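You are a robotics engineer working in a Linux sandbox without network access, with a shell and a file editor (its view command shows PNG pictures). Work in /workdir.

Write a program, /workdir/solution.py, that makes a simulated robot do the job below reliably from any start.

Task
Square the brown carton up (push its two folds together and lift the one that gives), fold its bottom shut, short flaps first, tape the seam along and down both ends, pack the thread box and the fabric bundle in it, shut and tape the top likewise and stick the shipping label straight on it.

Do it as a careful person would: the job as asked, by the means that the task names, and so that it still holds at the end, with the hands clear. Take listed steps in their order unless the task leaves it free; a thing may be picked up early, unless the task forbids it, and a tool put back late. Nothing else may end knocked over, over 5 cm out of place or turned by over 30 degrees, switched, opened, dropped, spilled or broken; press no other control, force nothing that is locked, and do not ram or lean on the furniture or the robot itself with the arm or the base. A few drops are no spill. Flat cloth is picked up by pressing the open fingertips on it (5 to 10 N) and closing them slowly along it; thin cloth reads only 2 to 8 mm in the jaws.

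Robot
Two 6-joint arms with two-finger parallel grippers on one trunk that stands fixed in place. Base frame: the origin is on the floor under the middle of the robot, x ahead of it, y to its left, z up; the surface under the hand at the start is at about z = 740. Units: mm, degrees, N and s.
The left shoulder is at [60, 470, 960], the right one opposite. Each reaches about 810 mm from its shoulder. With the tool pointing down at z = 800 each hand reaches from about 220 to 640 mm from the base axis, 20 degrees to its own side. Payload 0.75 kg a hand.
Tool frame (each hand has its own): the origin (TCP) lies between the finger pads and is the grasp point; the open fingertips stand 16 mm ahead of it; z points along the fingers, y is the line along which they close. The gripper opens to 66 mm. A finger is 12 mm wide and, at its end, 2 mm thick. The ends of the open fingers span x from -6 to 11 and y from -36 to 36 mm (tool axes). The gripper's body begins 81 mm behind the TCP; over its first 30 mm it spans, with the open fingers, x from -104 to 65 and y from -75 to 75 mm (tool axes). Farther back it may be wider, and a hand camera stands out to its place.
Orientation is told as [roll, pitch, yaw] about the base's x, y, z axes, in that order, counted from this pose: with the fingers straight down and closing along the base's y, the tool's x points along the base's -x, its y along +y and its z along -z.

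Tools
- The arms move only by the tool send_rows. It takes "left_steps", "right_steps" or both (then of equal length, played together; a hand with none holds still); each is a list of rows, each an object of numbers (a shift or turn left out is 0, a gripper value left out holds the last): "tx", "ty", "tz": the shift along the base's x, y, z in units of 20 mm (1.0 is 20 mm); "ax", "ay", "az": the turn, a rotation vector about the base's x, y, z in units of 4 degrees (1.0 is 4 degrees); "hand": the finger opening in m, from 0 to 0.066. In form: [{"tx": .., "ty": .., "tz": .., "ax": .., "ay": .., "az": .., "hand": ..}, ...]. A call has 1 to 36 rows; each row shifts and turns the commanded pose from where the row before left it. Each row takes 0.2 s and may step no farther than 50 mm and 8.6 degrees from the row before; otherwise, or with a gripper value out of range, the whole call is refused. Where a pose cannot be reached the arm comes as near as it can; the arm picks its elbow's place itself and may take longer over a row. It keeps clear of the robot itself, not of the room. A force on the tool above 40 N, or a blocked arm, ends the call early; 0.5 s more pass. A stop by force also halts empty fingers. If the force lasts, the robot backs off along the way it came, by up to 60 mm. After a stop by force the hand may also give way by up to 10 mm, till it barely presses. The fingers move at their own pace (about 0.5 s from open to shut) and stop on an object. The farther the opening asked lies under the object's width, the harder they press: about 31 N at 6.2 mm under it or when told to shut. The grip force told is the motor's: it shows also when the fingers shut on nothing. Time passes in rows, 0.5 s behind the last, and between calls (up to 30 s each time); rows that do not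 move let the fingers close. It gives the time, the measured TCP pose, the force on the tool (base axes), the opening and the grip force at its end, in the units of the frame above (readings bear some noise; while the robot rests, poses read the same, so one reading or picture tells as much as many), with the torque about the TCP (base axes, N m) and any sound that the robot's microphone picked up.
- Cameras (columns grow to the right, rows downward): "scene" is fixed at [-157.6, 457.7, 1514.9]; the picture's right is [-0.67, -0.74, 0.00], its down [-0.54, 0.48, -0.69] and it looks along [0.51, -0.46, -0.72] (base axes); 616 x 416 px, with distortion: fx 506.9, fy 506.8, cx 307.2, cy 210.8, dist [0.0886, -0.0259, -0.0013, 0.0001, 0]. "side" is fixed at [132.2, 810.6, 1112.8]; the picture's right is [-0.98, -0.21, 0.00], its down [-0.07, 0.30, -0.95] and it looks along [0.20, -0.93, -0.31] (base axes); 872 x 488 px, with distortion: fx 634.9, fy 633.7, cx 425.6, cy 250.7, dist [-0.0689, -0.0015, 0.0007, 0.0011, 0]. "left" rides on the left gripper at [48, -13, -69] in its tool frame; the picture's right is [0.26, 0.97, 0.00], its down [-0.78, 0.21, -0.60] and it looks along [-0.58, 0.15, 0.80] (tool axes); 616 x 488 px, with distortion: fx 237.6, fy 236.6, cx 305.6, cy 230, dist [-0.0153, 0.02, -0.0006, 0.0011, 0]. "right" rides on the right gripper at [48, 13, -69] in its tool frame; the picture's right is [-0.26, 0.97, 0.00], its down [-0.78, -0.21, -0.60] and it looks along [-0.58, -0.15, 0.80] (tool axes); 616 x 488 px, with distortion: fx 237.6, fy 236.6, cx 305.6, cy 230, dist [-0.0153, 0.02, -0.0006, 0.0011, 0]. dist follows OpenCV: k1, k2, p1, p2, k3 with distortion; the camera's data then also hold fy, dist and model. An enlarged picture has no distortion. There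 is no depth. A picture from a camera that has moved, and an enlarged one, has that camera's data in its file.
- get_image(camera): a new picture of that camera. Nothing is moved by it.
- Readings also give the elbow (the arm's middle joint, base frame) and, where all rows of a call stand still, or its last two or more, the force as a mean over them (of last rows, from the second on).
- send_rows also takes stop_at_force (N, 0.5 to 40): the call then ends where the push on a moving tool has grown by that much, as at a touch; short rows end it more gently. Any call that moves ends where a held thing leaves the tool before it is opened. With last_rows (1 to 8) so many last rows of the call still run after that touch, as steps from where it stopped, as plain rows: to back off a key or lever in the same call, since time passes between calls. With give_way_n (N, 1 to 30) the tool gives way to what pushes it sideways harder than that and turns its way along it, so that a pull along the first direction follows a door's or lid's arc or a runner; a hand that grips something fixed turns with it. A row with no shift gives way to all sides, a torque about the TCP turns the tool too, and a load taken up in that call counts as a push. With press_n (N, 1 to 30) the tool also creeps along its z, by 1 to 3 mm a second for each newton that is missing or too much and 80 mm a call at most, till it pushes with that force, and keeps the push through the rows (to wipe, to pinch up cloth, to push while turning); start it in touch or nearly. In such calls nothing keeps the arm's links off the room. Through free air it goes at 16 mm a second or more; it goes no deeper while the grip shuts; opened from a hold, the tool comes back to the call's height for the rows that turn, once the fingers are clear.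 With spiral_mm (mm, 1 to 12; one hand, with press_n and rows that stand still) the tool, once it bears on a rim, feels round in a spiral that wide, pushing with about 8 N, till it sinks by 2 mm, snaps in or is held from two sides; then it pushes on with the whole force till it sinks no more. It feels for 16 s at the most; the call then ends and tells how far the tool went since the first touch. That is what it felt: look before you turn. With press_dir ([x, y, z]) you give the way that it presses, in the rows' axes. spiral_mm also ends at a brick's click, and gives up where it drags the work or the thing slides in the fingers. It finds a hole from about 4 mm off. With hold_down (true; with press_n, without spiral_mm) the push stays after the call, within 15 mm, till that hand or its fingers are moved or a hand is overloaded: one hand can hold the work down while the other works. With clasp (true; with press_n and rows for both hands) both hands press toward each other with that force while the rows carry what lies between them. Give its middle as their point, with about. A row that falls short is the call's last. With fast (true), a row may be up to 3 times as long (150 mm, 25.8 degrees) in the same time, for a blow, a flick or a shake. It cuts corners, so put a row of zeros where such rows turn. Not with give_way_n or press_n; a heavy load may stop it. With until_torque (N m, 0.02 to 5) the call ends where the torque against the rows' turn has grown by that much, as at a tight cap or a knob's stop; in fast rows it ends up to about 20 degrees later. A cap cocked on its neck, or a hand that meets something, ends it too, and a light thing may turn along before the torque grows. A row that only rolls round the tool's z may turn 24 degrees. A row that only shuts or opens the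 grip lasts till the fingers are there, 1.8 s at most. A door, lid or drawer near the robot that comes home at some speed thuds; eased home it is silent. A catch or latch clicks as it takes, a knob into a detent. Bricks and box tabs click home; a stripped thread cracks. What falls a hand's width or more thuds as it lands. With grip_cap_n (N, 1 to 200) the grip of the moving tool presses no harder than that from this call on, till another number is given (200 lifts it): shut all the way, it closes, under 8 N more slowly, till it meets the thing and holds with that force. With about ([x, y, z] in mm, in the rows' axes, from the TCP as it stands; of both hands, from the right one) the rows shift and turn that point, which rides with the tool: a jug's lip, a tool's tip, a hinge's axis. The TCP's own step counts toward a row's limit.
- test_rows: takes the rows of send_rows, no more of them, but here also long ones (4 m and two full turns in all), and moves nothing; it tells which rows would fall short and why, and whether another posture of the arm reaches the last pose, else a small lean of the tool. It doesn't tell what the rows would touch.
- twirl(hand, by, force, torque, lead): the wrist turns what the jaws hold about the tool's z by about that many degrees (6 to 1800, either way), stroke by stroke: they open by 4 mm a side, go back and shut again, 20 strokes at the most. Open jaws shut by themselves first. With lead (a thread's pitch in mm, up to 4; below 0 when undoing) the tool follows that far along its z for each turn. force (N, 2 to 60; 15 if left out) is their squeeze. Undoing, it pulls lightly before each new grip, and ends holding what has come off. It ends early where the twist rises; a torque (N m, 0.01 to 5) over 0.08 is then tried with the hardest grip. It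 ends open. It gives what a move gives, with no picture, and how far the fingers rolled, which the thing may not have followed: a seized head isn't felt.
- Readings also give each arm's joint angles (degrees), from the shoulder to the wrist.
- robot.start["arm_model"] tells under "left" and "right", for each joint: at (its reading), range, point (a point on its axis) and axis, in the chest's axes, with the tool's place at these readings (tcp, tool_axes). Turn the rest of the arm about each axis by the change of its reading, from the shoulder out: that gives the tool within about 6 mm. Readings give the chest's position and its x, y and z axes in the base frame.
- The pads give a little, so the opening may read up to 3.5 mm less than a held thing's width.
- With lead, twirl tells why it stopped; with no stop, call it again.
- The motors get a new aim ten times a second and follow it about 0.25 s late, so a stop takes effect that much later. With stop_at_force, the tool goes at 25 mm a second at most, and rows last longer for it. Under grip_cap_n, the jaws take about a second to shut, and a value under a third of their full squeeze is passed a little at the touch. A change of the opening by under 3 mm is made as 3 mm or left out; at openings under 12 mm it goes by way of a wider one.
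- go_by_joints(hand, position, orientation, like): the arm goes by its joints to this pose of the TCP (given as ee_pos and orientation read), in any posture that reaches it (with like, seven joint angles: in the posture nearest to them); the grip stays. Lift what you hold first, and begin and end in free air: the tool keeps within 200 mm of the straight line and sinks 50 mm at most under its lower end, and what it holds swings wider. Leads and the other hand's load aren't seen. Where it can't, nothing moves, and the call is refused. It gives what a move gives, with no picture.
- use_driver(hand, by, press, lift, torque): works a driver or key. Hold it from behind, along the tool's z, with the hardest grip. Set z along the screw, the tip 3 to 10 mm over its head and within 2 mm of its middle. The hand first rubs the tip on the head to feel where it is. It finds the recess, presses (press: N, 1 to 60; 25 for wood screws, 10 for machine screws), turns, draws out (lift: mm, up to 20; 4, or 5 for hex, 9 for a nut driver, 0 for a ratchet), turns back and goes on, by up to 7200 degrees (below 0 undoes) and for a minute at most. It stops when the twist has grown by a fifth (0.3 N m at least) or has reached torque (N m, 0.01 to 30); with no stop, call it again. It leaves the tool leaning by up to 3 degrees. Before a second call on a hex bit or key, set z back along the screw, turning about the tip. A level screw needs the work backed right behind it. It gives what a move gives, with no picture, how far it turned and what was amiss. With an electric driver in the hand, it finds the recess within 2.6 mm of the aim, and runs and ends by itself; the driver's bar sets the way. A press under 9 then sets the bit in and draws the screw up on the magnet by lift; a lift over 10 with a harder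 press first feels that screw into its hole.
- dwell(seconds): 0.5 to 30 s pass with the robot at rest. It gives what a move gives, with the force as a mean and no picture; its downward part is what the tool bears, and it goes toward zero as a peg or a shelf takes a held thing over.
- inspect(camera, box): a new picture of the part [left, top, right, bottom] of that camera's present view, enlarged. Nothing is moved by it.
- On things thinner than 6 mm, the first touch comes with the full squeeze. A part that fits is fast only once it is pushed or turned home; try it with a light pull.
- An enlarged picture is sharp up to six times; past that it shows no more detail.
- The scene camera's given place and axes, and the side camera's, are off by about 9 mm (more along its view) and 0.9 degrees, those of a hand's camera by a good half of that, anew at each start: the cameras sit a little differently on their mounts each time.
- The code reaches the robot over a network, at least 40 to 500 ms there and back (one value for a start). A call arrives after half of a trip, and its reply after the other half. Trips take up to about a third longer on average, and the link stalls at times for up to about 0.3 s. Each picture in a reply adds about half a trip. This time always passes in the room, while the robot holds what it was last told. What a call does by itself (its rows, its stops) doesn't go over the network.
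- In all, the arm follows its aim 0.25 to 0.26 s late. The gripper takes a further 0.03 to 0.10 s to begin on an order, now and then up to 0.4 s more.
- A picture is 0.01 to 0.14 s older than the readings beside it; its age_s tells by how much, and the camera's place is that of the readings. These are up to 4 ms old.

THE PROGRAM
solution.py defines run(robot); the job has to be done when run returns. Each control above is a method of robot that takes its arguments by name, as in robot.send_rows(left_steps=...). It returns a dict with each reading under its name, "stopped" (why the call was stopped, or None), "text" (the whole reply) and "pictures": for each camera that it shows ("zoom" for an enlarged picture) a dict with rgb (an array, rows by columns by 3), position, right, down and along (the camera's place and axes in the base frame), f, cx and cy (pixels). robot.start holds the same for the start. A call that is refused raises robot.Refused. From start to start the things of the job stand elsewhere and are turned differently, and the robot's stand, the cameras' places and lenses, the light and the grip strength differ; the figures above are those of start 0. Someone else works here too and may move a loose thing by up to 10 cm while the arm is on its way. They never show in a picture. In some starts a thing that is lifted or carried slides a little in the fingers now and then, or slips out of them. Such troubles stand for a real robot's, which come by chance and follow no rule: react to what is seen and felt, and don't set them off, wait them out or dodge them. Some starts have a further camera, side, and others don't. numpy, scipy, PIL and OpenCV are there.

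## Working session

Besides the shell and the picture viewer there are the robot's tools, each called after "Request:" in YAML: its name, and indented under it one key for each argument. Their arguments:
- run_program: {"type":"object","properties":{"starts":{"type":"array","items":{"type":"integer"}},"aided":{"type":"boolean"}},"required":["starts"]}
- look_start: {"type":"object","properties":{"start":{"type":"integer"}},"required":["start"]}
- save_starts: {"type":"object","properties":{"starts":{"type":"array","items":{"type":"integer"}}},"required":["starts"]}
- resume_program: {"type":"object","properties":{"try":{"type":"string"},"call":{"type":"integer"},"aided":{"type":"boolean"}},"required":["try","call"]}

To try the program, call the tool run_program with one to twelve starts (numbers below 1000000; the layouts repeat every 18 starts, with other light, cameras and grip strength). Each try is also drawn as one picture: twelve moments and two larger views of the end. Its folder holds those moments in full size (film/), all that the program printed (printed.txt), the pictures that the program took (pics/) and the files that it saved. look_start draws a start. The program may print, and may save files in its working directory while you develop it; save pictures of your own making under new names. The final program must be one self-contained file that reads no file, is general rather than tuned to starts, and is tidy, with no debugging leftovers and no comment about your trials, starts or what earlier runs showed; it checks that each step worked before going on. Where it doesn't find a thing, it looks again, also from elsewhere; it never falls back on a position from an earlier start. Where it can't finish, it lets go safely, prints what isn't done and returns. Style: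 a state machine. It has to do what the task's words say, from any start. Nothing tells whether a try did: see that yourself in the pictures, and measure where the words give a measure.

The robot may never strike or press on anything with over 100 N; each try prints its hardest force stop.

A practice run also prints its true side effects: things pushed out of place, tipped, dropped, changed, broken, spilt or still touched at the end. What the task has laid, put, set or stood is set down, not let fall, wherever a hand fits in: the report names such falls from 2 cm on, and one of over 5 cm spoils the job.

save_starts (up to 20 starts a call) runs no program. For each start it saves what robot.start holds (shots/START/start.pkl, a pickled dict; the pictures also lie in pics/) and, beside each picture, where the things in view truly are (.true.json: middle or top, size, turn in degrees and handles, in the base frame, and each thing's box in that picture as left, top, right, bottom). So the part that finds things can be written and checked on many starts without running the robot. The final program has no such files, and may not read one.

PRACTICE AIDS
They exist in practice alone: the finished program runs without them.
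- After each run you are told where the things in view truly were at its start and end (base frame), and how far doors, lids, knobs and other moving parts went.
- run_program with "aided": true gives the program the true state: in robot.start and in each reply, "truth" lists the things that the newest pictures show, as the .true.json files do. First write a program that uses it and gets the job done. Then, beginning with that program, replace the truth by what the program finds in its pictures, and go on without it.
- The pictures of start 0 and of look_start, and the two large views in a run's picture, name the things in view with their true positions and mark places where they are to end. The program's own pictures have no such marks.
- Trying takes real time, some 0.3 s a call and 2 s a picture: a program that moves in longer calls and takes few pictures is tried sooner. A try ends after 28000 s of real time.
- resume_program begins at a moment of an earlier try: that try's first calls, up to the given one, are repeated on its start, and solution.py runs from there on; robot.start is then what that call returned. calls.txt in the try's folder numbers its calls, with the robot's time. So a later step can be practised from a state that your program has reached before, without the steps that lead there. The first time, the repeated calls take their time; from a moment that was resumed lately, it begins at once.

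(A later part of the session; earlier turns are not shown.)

View /tmp/a.png

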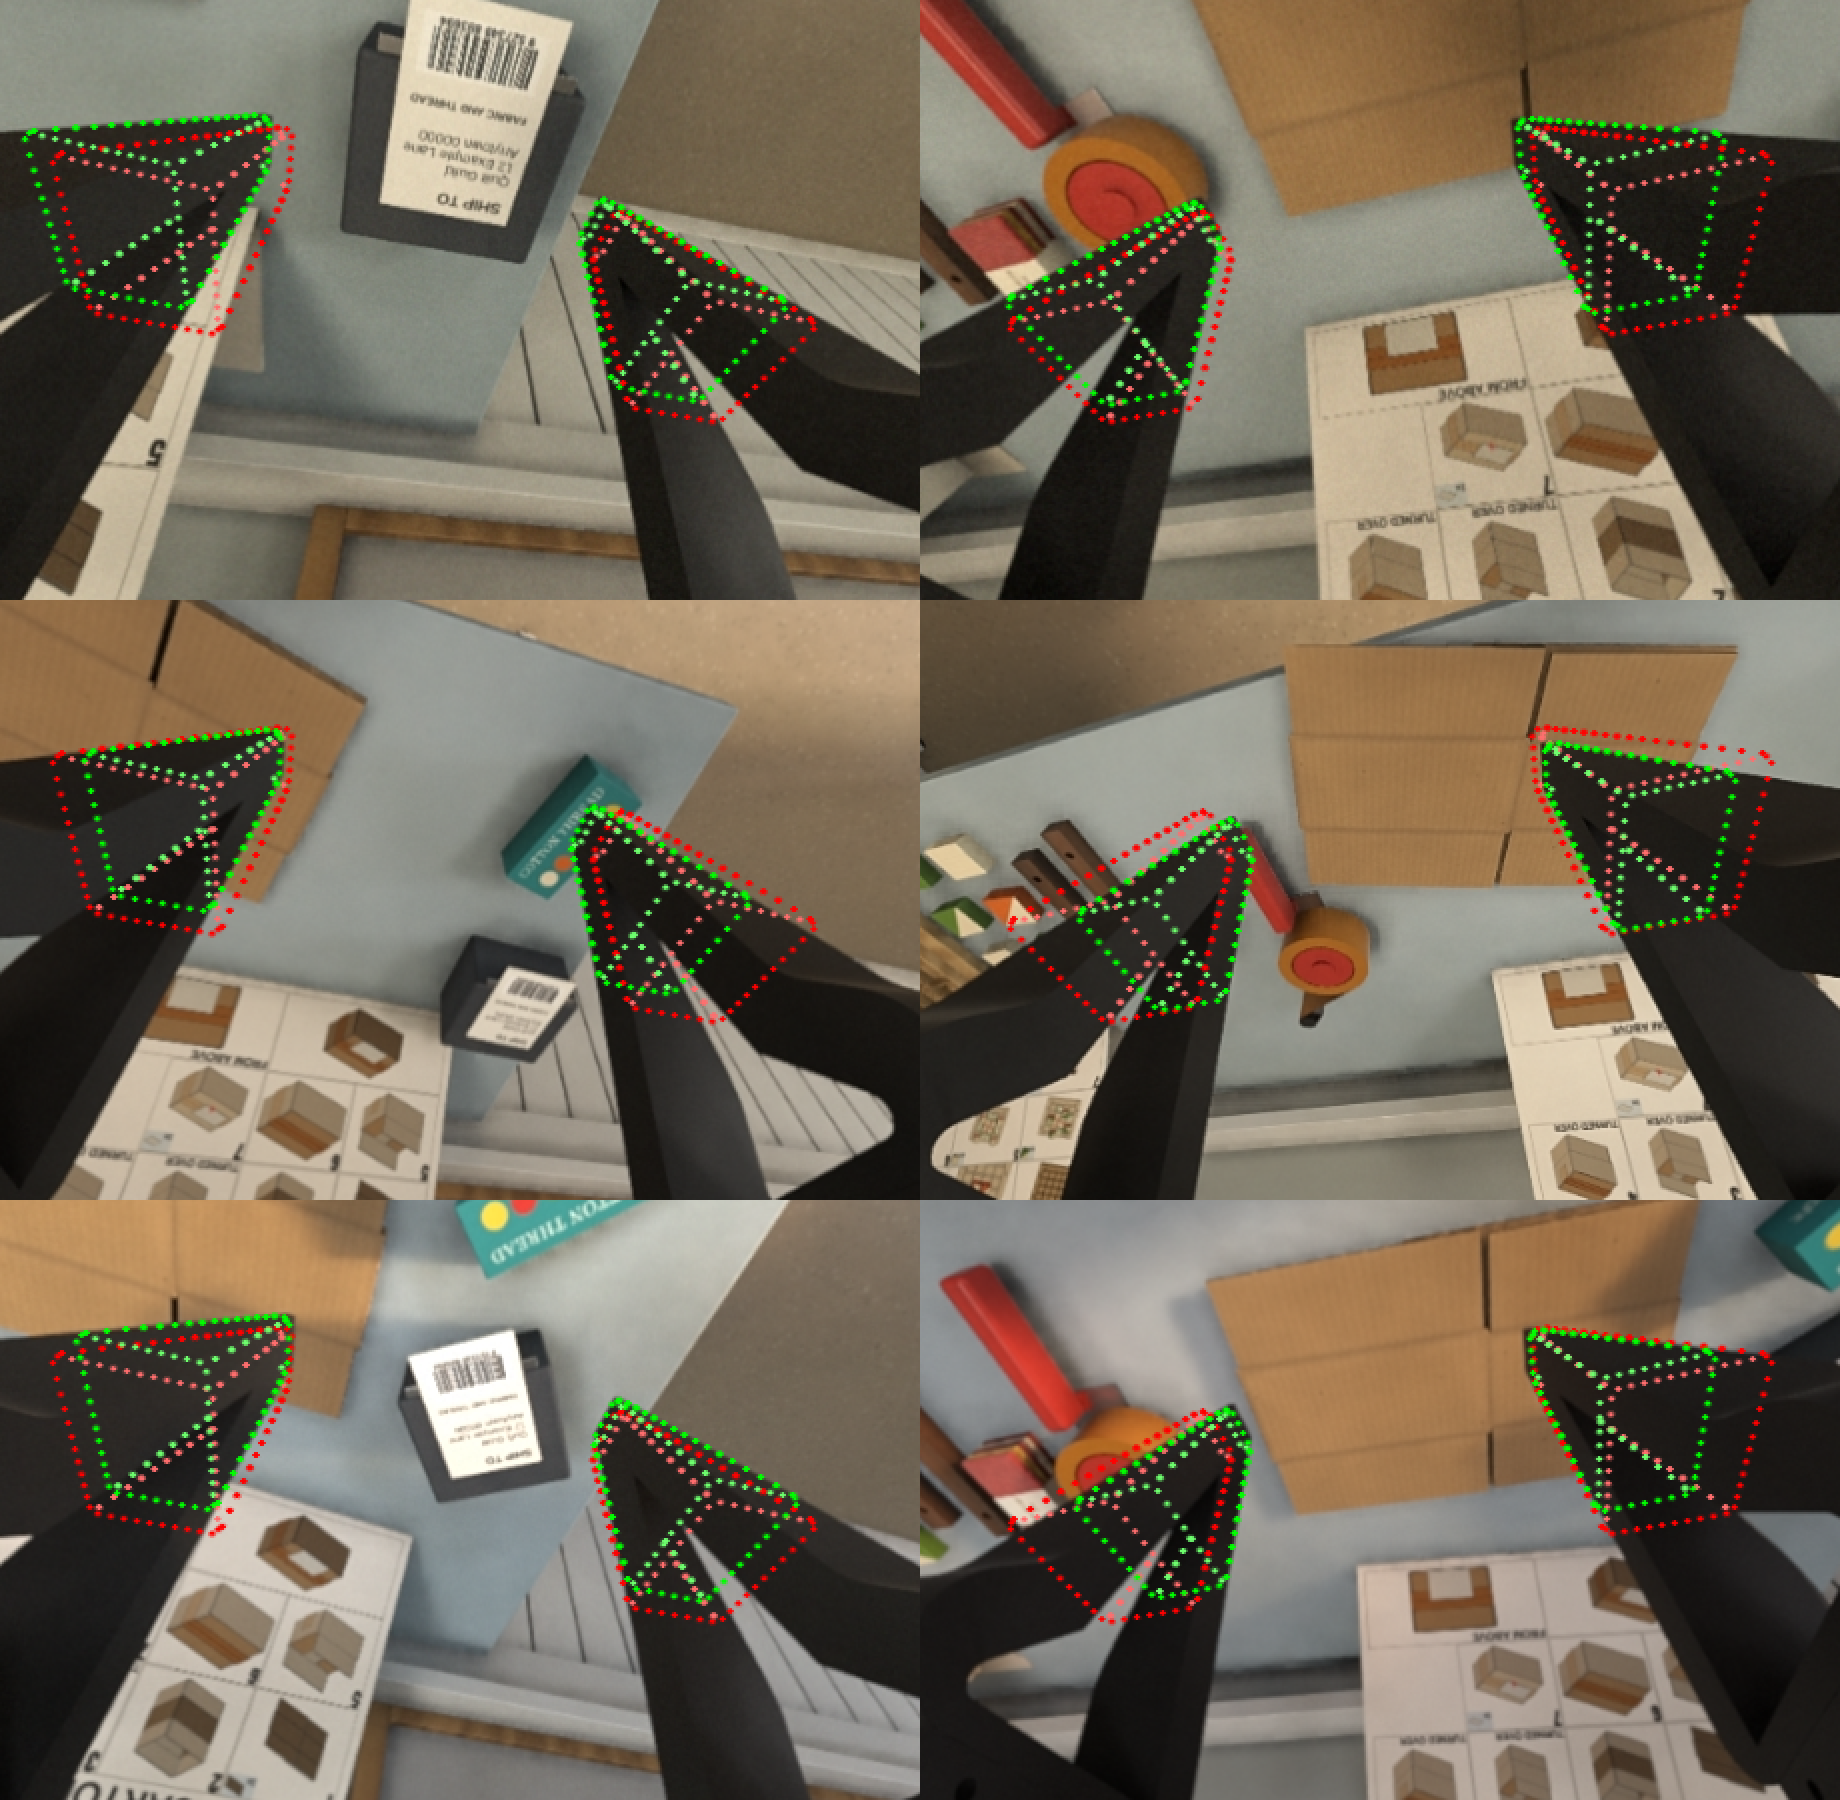

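```bash
cd /workdir; wc -l src/*.py dev/*.py
```

```text
   133 src/a_geometry.py
   300 src/b_arms.py
    84 src/c_things.py
   190 src/d_view.py
   148 src/f_open.py
   171 src/g_shut.py
   171 src/h_tape.py
   120 src/i_pack.py
    80 src/j_label.py
    37 src/z_run.py
    44 dev/dry.py
    71 dev/ex.py
    74 dev/fit0.py
    35 dev/fit1.py
    16 dev/fr.py
    23 dev/gx.py
    37 dev/hand.py
    36 dev/kin.py
    21 dev/lk.py
    18 dev/mont.py
    15 dev/obst.py
    99 dev/te.py
    11 dev/vz.py
   138 dev/xl.py
  2072 total
```

```bash
cd /workdir; cat src/a_geometry.py src/b_arms.py
```

```text
from itertools import product

import cv2
import numpy as np
from scipy.spatial.transform import Rotation

# ---------------------------------------------------------------- geometry

EX, EY, EZ = np.eye(3)
DOWN = np.diag([-1.0, 1.0, -1.0])  # tool axes with the fingers straight down
TABLE = 740.0
HANDS = ("left", "right")
SIDE = {"left": 1.0, "right": -1.0}


def vec(*v):
    return np.array(v, float)


def unit(v):
    return np.asarray(v, float) / np.linalg.norm(v)


def sin(degrees):
    return np.sin(np.radians(degrees))


def cos(degrees):
    return np.cos(np.radians(degrees))


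def wrap(degrees, period=360.0):
    return (degrees + period / 2) % period - period / 2


def turn(v):
    """Rotation matrix of a rotation vector in degrees."""
    angle = np.linalg.norm(v)
    if angle < 1e-12:
        return np.eye(3)
    x, y, z = np.asarray(v, float) / angle
    k = np.array([[0, -z, y], [z, 0, -x], [-y, x, 0]])
    return np.eye(3) + sin(angle) * k + (1 - cos(angle)) * k @ k


def turn_of(matrix):
    """Rotation vector, in degrees, of a rotation matrix."""
    return np.degrees(Rotation.from_matrix(matrix).as_rotvec())


def rx(a):
    return turn((a, 0, 0))


def ry(a):
    return turn((0, a, 0))


def rz(a):
    return turn((0, 0, a))


def axes(z, x=None, y=None):
    """Axes with the given z, and x or y as near to the given one as can be."""
    z = unit(z)
    if x is None:
        x = np.cross(y, z)
    x = unit(x - z * (z @ x))
    return np.column_stack([x, np.cross(z, x), z])


def heading(v):
    return float(np.degrees(np.arctan2(v[1], v[0])))


class Pose:
    """A place p and axes R; `a @ b` is pose b, given in a, seen from outside a.

    A hand's pose may also hold the push that it is to give there: a force and its moment about p.
    """

    def __init__(self, p=(0, 0, 0), R=None, push=(0, 0, 0, 0, 0, 0)):
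        self.p = np.array(p, float)
        self.R = np.eye(3) if R is None else np.array(R, float)
        self.push = np.array(push, float)

    def __matmul__(self, other):
        return Pose(self.p + self.R @ other.p, self.R @ other.R)

    def __call__(self, points):
        return self.p + np.asarray(points, float) @ self.R.T

    def inv(self):
        return Pose(-self.R.T @ self.p, self.R.T)

    def shifted(self, v):
        return Pose(self.p + v, self.R, self.push)

    def pushing(self, force, point=None):
        lever = np.zeros(3) if point is None else point - self.p
        return Pose(self.p, self.R, np.r_[force, np.cross(lever, force)])

    def turned(self, v, about=None):
        about = self.p if about is None else about
        return Pose(about + turn(v) @ (self.p - about), turn(v) @ self.R)

    def toward(self, other, share):
        spin = turn(share * turn_of(other.R @ self.R.T))
        return Pose(self.p + share * (other.p - self.p), spin @ self.R, self.push + share * (other.push - self.push))

    def gap(self, other):
        """Distance and angle to another pose."""
        return np.linalg.norm(other.p - self.p), np.linalg.norm(turn_of(other.R @ self.R.T))

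    @property
    def yaw(self):
        return heading(self.R[:, 0])


def flat_pose(x, y, yaw, z=TABLE):
    return Pose((x, y, z), rz(yaw))


def block(low, high):
    """The eight corners of a box."""
    return np.array([(x, y, z) for x in (low[0], high[0]) for y in (low[1], high[1])
                     for z in (low[2], high[2])], float)


def drum(x, y, radius, bottom, top, sides=20):
    """Corners of a prism that stands for an upright cylinder."""
    a = np.arange(sides) * 360.0 / sides
    return np.array([(x + radius * cos(b), y + radius * sin(b), z) for b in a for z in (bottom, top)])
# ---------------------------------------------------------------- arms

TIP = 16.0        # fingertips ahead of the TCP
WIDE = 66.0       # widest opening
FOREARM, WRIST = 300.0, 199.7
UPPER_ARM = vec(60, 0, 300)
LINK_TO_TOOL = np.array([[0, 0, 1.0], [0, 1, 0], [-1, 0, 0]])
STIFFNESS = vec(145, 210, 430, 55, 60, 22)  # N m per radian
JOINT_RANGE = np.array([[-175, 175], [-104, 70], [2, 178], [-175, 175], [-105, 126], [-175, 175.0]])

HAND_OUTLINE = np.vstack([block(*part) for part in (
    ((-28, -75, -106), (25, 75, -84)), ((-25, -28, -210), (25, 28, -150)), ((-104, -22, -128), (-62, 22, -81)),
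    ((44, -22, -84), (65, 22, -64)), ((-14, -60, -45), (18, 60, -45)), ((-5, -36, 0), (5, 36, TIP)))])
CLUTTER = TABLE + 80  # all that lies about is lower than this


class Trouble(Exception):
    """A step did not come out as it should."""


def shoulder(hand):
    return vec(60, 470 * SIDE[hand], 960)


def links(hand, q):
    """Axes of the upper arm, the forearm and the hand at the joint angles q."""
    s = -SIDE[hand]
    upper = rz(s * q[0]) @ ry(q[1])
    fore = upper @ ry(q[2] - 90)
    return upper, fore, fore @ rx(s * q[3]) @ ry(q[4]) @ rx(s * q[5])


def forward(hand, q):
    """Tool pose at the joint angles q."""
    upper, fore, link = links(hand, q)
    p = shoulder(hand) + upper @ UPPER_ARM + fore[:, 0] * FOREARM + link[:, 0] * WRIST
    return Pose(p, link @ LINK_TO_TOOL)


def inverse(hand, pose):
    """Joint angles for a tool pose (elbow up, wrist bent forward), or None out of reach."""
    s = -SIDE[hand]
    link = pose.R @ LINK_TO_TOOL.T
    wrist = pose.p - WRIST * link[:, 0] - shoulder(hand)
    out, span, upper = np.hypot(*wrist[:2]), np.linalg.norm(wrist), np.linalg.norm(UPPER_ARM)
    bend = (upper ** 2 + span ** 2 - FOREARM ** 2) / (2 * upper * span)
    if abs(bend) > 1:
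        return None
    rise = np.degrees(np.arctan2(wrist[2], out) + np.arccos(bend))
    lean = 90 - rise - np.degrees(np.arctan2(UPPER_ARM[0], UPPER_ARM[2]))
    pitch = -heading((out - upper * cos(rise), wrist[2] - upper * sin(rise)))
    m = (rz(heading(wrist)) @ ry(pitch)).T @ link
    return vec(s * heading(wrist), lean, pitch - lean + 90, s * heading((-m[2, 0], m[1, 0])),
               np.degrees(np.arccos(np.clip(m[0, 0], -1, 1))), s * heading((m[0, 2], m[0, 1])))


def ease(hand, pose):
    """Degrees to spare at the tightest joint, a stretched arm and a straight wrist included."""
    q = inverse(hand, pose)
    if q is None:
        return -90.0
    return float(min((q - JOINT_RANGE[:, 0]).min(), (JOINT_RANGE[:, 1] - q).min(), q[4] - 8, q[2] - 18))


def easiest(hand, way, holds, enough=15.0):
    """The first of the holds with which the hand follows a thing's way with ease, else the best."""
    return max(holds, key=lambda hold: min(enough, *(ease(hand, pose @ hold) for pose in way)))


def slack(hand, q, trend):
    """By how much the soft joints must be told beyond q: their sag, and their friction along the trend."""
    upper, fore, link = links(hand, np.r_[0, q[1:]])
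    load = (upper @ UPPER_ARM)[0] / 300 + 0.55 * fore[0, 0] + 0.15 * link[0, 0]
    sag = vec(0, -1.32 * load, -0.3 * fore[0, 0], 0, 0, 0)
    return sag + 0.9 * trend * vec(0.17, 0.42 + 0.67 * abs(load), 0.42, 0.24, 0.28, 0.17)


def strain(hand, q, push):
    """By how much the joints must be told beyond q for the tool to give a push."""
    s = -SIDE[hand]
    upper, fore, link = links(hand, q)
    from_wrist = WRIST * link[:, 0]
    from_elbow = from_wrist + FOREARM * fore[:, 0]
    levers = [from_elbow + upper @ UPPER_ARM] * 2 + [from_elbow] + [from_wrist] * 3
    hinges = [s * EZ, upper[:, 1], upper[:, 1], s * fore[:, 0], (fore @ rx(s * q[3]))[:, 1], s * link[:, 0]]
    torques = np.sum(hinges * (np.cross(levers, push[:3]) + push[3:]), axis=1) / 1000
    return np.degrees(torques / STIFFNESS)


def tool(point, R, at=(0, 0, TIP)):
    """The tool pose with axes R that has its own point `at` (the fingertips' middle) at `point`."""
    return Pose(np.asarray(point, float) - R @ np.asarray(at, float), R)


def leaning(toward, angle, camera):
    """Tool axes, fingers down, with the wrist leaning toward one side and the camera on another."""
    return axes(-unit(toward) * sin(angle) - EZ * cos(angle), x=camera)


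def line(start, goal, count):
    return [start.toward(goal, (i + 1) / count) for i in range(count)]


def rows_for(start, goal, step=25.0, spin=6.0):
    distance, angle = start.gap(goal)
    return int(np.ceil(max(distance / step, angle / spin, np.linalg.norm((goal.push - start.push)[:3]) / 2.5)))


def sweep(hand, start, goal):
    """The poses from start to goal with the joints turning evenly; None if either is out of reach."""
    a, b = inverse(hand, start), inverse(hand, goal)
    if a is None or b is None:
        return None
    probe = [forward(hand, a + (b - a) * i / 12) for i in range(13)]
    gaps = np.array([p.gap(q) for p, q in zip(probe, probe[1:])]).max(0) * 12
    count = 1 + int(max(gaps[0] / 38, gaps[1] / 7.5))
    return [forward(hand, a + (b - a) * (i + 1) / count) for i in range(count)]


class Drive:
    """Turns the poses wanted of one hand into the poses that it has to be told."""

    def __init__(self, hand, pose):
        self.hand = hand
        self.weight, self.weight_at = 0.0, np.zeros(3)
        self.restart(pose)

    def restart(self, pose):
        self.told, self.bias, self.give = pose, Pose(), Pose()
        self.q, self.trend = inverse(self.hand, pose), np.zeros(6)

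    def follow(self, pose):
        q = inverse(self.hand, pose)
        if q is not None:
            strained = q + strain(self.hand, q, pose.push + pose.pushing(self.weight * EZ, pose(self.weight_at)).push)
            change = wrap(strained - (strained if self.q is None else self.q))
            moved = np.abs(change) > 0.2
            self.trend = np.where(moved, np.sign(change), self.trend)
            self.q = strained - np.where(moved, 0, change)
            told = strained + slack(self.hand, q, self.trend)
            self.give = pose.inv() @ forward(self.hand, told)
        led = pose @ self.give
        return Pose(led.p + self.bias.p, led.R @ self.bias.R)

    def learn(self, pose):
        """The hand, free of touch, has come to this pose for what it was told."""
        self.q, self.bias = None, Pose()
        plain = self.follow(pose)
        self.bias = Pose(self.told.p - plain.p, plain.R.T @ self.told.R)


class Arms:
    """Moves both arms; keeps the newest readings (at) and the poses last wanted (aim)."""

    def __init__(self, robot):
        self.robot = robot
        self.at, self.force, self.opening, self.joints = {}, {}, {}, {}
        self.sounds = []
        self.obstacle = Pose(), np.zeros(3)  # the carton: its place on the table, and how far it reaches from there
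        self.read(robot.start)
        self.aim = dict(self.at)
        self.drives = {h: Drive(h, self.at[h]) for h in HANDS}
        for h, drive in self.drives.items():
            drive.told = drive.follow(self.at[h])

    def read(self, reply):
        self.reply = reply
        self.sounds += str(reply.get("heard") or "").replace(",", " ").split()
        for hand in HANDS:
            angles = Rotation.from_euler("xyz", reply[hand + "_orientation"], degrees=True)
            self.at[hand] = Pose(reply[hand + "_ee_pos"], angles.as_matrix() @ DOWN)
            self.force[hand] = vec(*reply[hand + "_ft_force"])
            self.opening[hand] = reply[hand + "_grip_width"]
            self.joints[hand] = np.delete(reply[hand + "_joint angles"], 2)

    def tip(self, hand):
        return self.at[hand]((0, 0, TIP))

    def lead(self, hand):
        """How far the wanted place lies from the one that is read."""
        return self.aim[hand].p - self.at[hand].p

    def carry(self, hand, weight, at=(0, 0, 0)):
        """From now on the hand bears this weight at this point of its own."""
        self.drives[hand].weight, self.drives[hand].weight_at = weight, np.asarray(at, float)

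    def play(self, paths, grips=None, **options):
        """Runs a row or more for each pose of the paths. Returns whether all rows ran."""
        grips = grips or {}
        rows = {h: [] for h in paths}
        longest = max(map(len, paths.values()))
        for poses in zip(*(path + path[-1:] * (longest - len(path)) for path in paths.values())):
            legs = {h: (self.drives[h].told, self.drives[h].follow(p)) for h, p in zip(paths, poses)}
            parts = 1 + int(max(max(d / 49, a / 8.4) for d, a in (a.gap(b) for a, b in legs.values())))
            for h, (before, after) in legs.items():
                step = np.r_[(after.p - before.p) / 20, turn_of(after.R @ before.R.T) / 4] / parts
                row = dict(zip(("tx", "ty", "tz", "ax", "ay", "az"), step.tolist()))
                if h in grips:
                    row["hand"] = float(np.clip(grips[h], 0, WIDE)) / 1000
                rows[h] += [row] * parts
                self.drives[h].told = after
        self.aim.update({h: path[-1] for h, path in paths.items()})
        for first in range(0, len(next(iter(rows.values()))), 36):
            self.read(self.robot.send_rows(**{h + "_steps": r[first:first + 36] for h, r in rows.items()}, **options))
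            if self.reply["stopped"] or any("out of reach" in key for key in self.reply):
                self.aim = dict(self.at)
                for h in HANDS:
                    self.drives[h].restart(self.at[h])
                if "left the tool" in (self.reply["stopped"] or ""):
                    raise Trouble("a thing slipped out of the fingers")
                return False
        return True

    def move(self, goals, step=25.0, spin=6.0, rows=1, grips=None, **options):
        """Takes the hands together, on straight lines, through their poses (one or a list each)."""
        goals = {h: g if isinstance(g, list) else [g] for h, g in goals.items()}
        paths = {h: [self.aim[h]] for h in goals}
        for leg in zip(*goals.values()):
            count = max(rows, *(rows_for(paths[h][-1], goal, step, spin) for h, goal in zip(goals, leg)))
            for h, goal in zip(goals, leg):
                paths[h] += line(paths[h][-1], goal, count)
        return self.play({h: p[1:] for h, p in paths.items()}, grips, **options)

    def shift(self, shifts, **options):
        return self.move({h: self.aim[h].shifted(v) for h, v in shifts.items()}, **options)

    def grip(self, grips, rows=4, **options):
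        return self.move({h: self.aim[h] for h in grips}, rows=rows, grips=grips, **options)

    def swing(self, goals, grips=None):
        """Takes the hands through free air with their joints turning evenly."""
        paths = {h: sweep(h, self.aim[h], goal) for h, goal in goals.items()}
        return self.play(paths, grips) if all(paths.values()) else self.move(goals, grips=grips)

    def clearance(self, poses):
        """How near a hand comes, at these poses, to the carton or to what lies about."""
        points = np.vstack([pose(HAND_OUTLINE) for pose in poses])
        place, reach = self.obstacle
        outside = np.maximum(np.abs(place.inv()(points)) - reach, 0)
        return min(np.linalg.norm(outside, axis=1).min(), points[:, 2].min() - CLUTTER)

    def route(self, hand, goal, margin):
        """A way to the goal: straight up, across and straight down, no higher than it has to be."""
        start, best = Pose(self.aim[hand].p, self.aim[hand].R), None
        for up, down in sorted(product(range(0, 201, 40), repeat=2), key=sum):
            high, over = start.shifted(up * EZ), goal.shifted(down * EZ)
            across = sweep(hand, high, over)
            if across and min(ease(hand, high) if up else 1, ease(hand, over) if down else 1) > 0:
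                room = self.clearance([high] + across)
                if best is None or room > best[0] + 2:
                    best = room, line(start, high, up // 20) + across + [over] + line(over, goal, down // 20)
                if room > margin:
                    break
        if best is None:
            raise Trouble("the %s hand cannot get there" % hand)
        return best[1]

    def travel(self, goals, grips=None, margin=20.0):
        """Takes the hands to free places, clear of the carton, and settles them there."""
        for _ in range(3):
            if self.play({h: self.route(h, goal, margin) for h, goal in goals.items()}, grips):
                return self.settle(goals)
            self.shift({h: 25 * EZ for h in goals})
            self.settle(goals)
        raise Trouble("the way is blocked")

    def settle(self, hands, within=3.0):
        """In free air: learns what is left of the joints' give and corrects for it."""
        goals = {h: self.aim[h] for h in hands}
        for _ in range(2):
            off = {h: g for h, g in goals.items() if max(g.gap(self.at[h]) * vec(1, 2.5)) > within}
            for h in off:
                self.drives[h].learn(self.at[h])
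                self.aim[h] = self.at[h]
            if not off or not self.move(off, rows=2, step=12):
                return

    def trim(self, hand, direction, within=3.0):
        """In touch with something: corrects what the hand lacks along a direction in which it is free."""
        for _ in range(2 if within > 2 else 4):
            lack = self.lead(hand) @ direction
            if abs(lack) < within:
                return
            self.drives[hand].bias.p += np.clip(lack, -15, 15) * direction
            self.move({hand: self.aim[hand]}, rows=2)

    def feel(self, ways, reach, step=3.0):
        """Steps each hand along its way till it stays behind, and aims it there. Returns whether all did."""
        ways = dict(ways)
        for _ in range(int(reach / step)):
            before = dict(self.at)
            if not self.shift({h: step * way for h, way in ways.items()}):
                return False
            for h, way in list(ways.items()):
                if (self.at[h].p - before[h].p) @ way < 0.45 * step and self.lead(h) @ way > 0.6 * step:
                    self.aim[h] = self.aim[h].shifted(-(self.lead(h) @ way) * way)
                    del ways[h]
            if not ways:
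                return True
        return False
```

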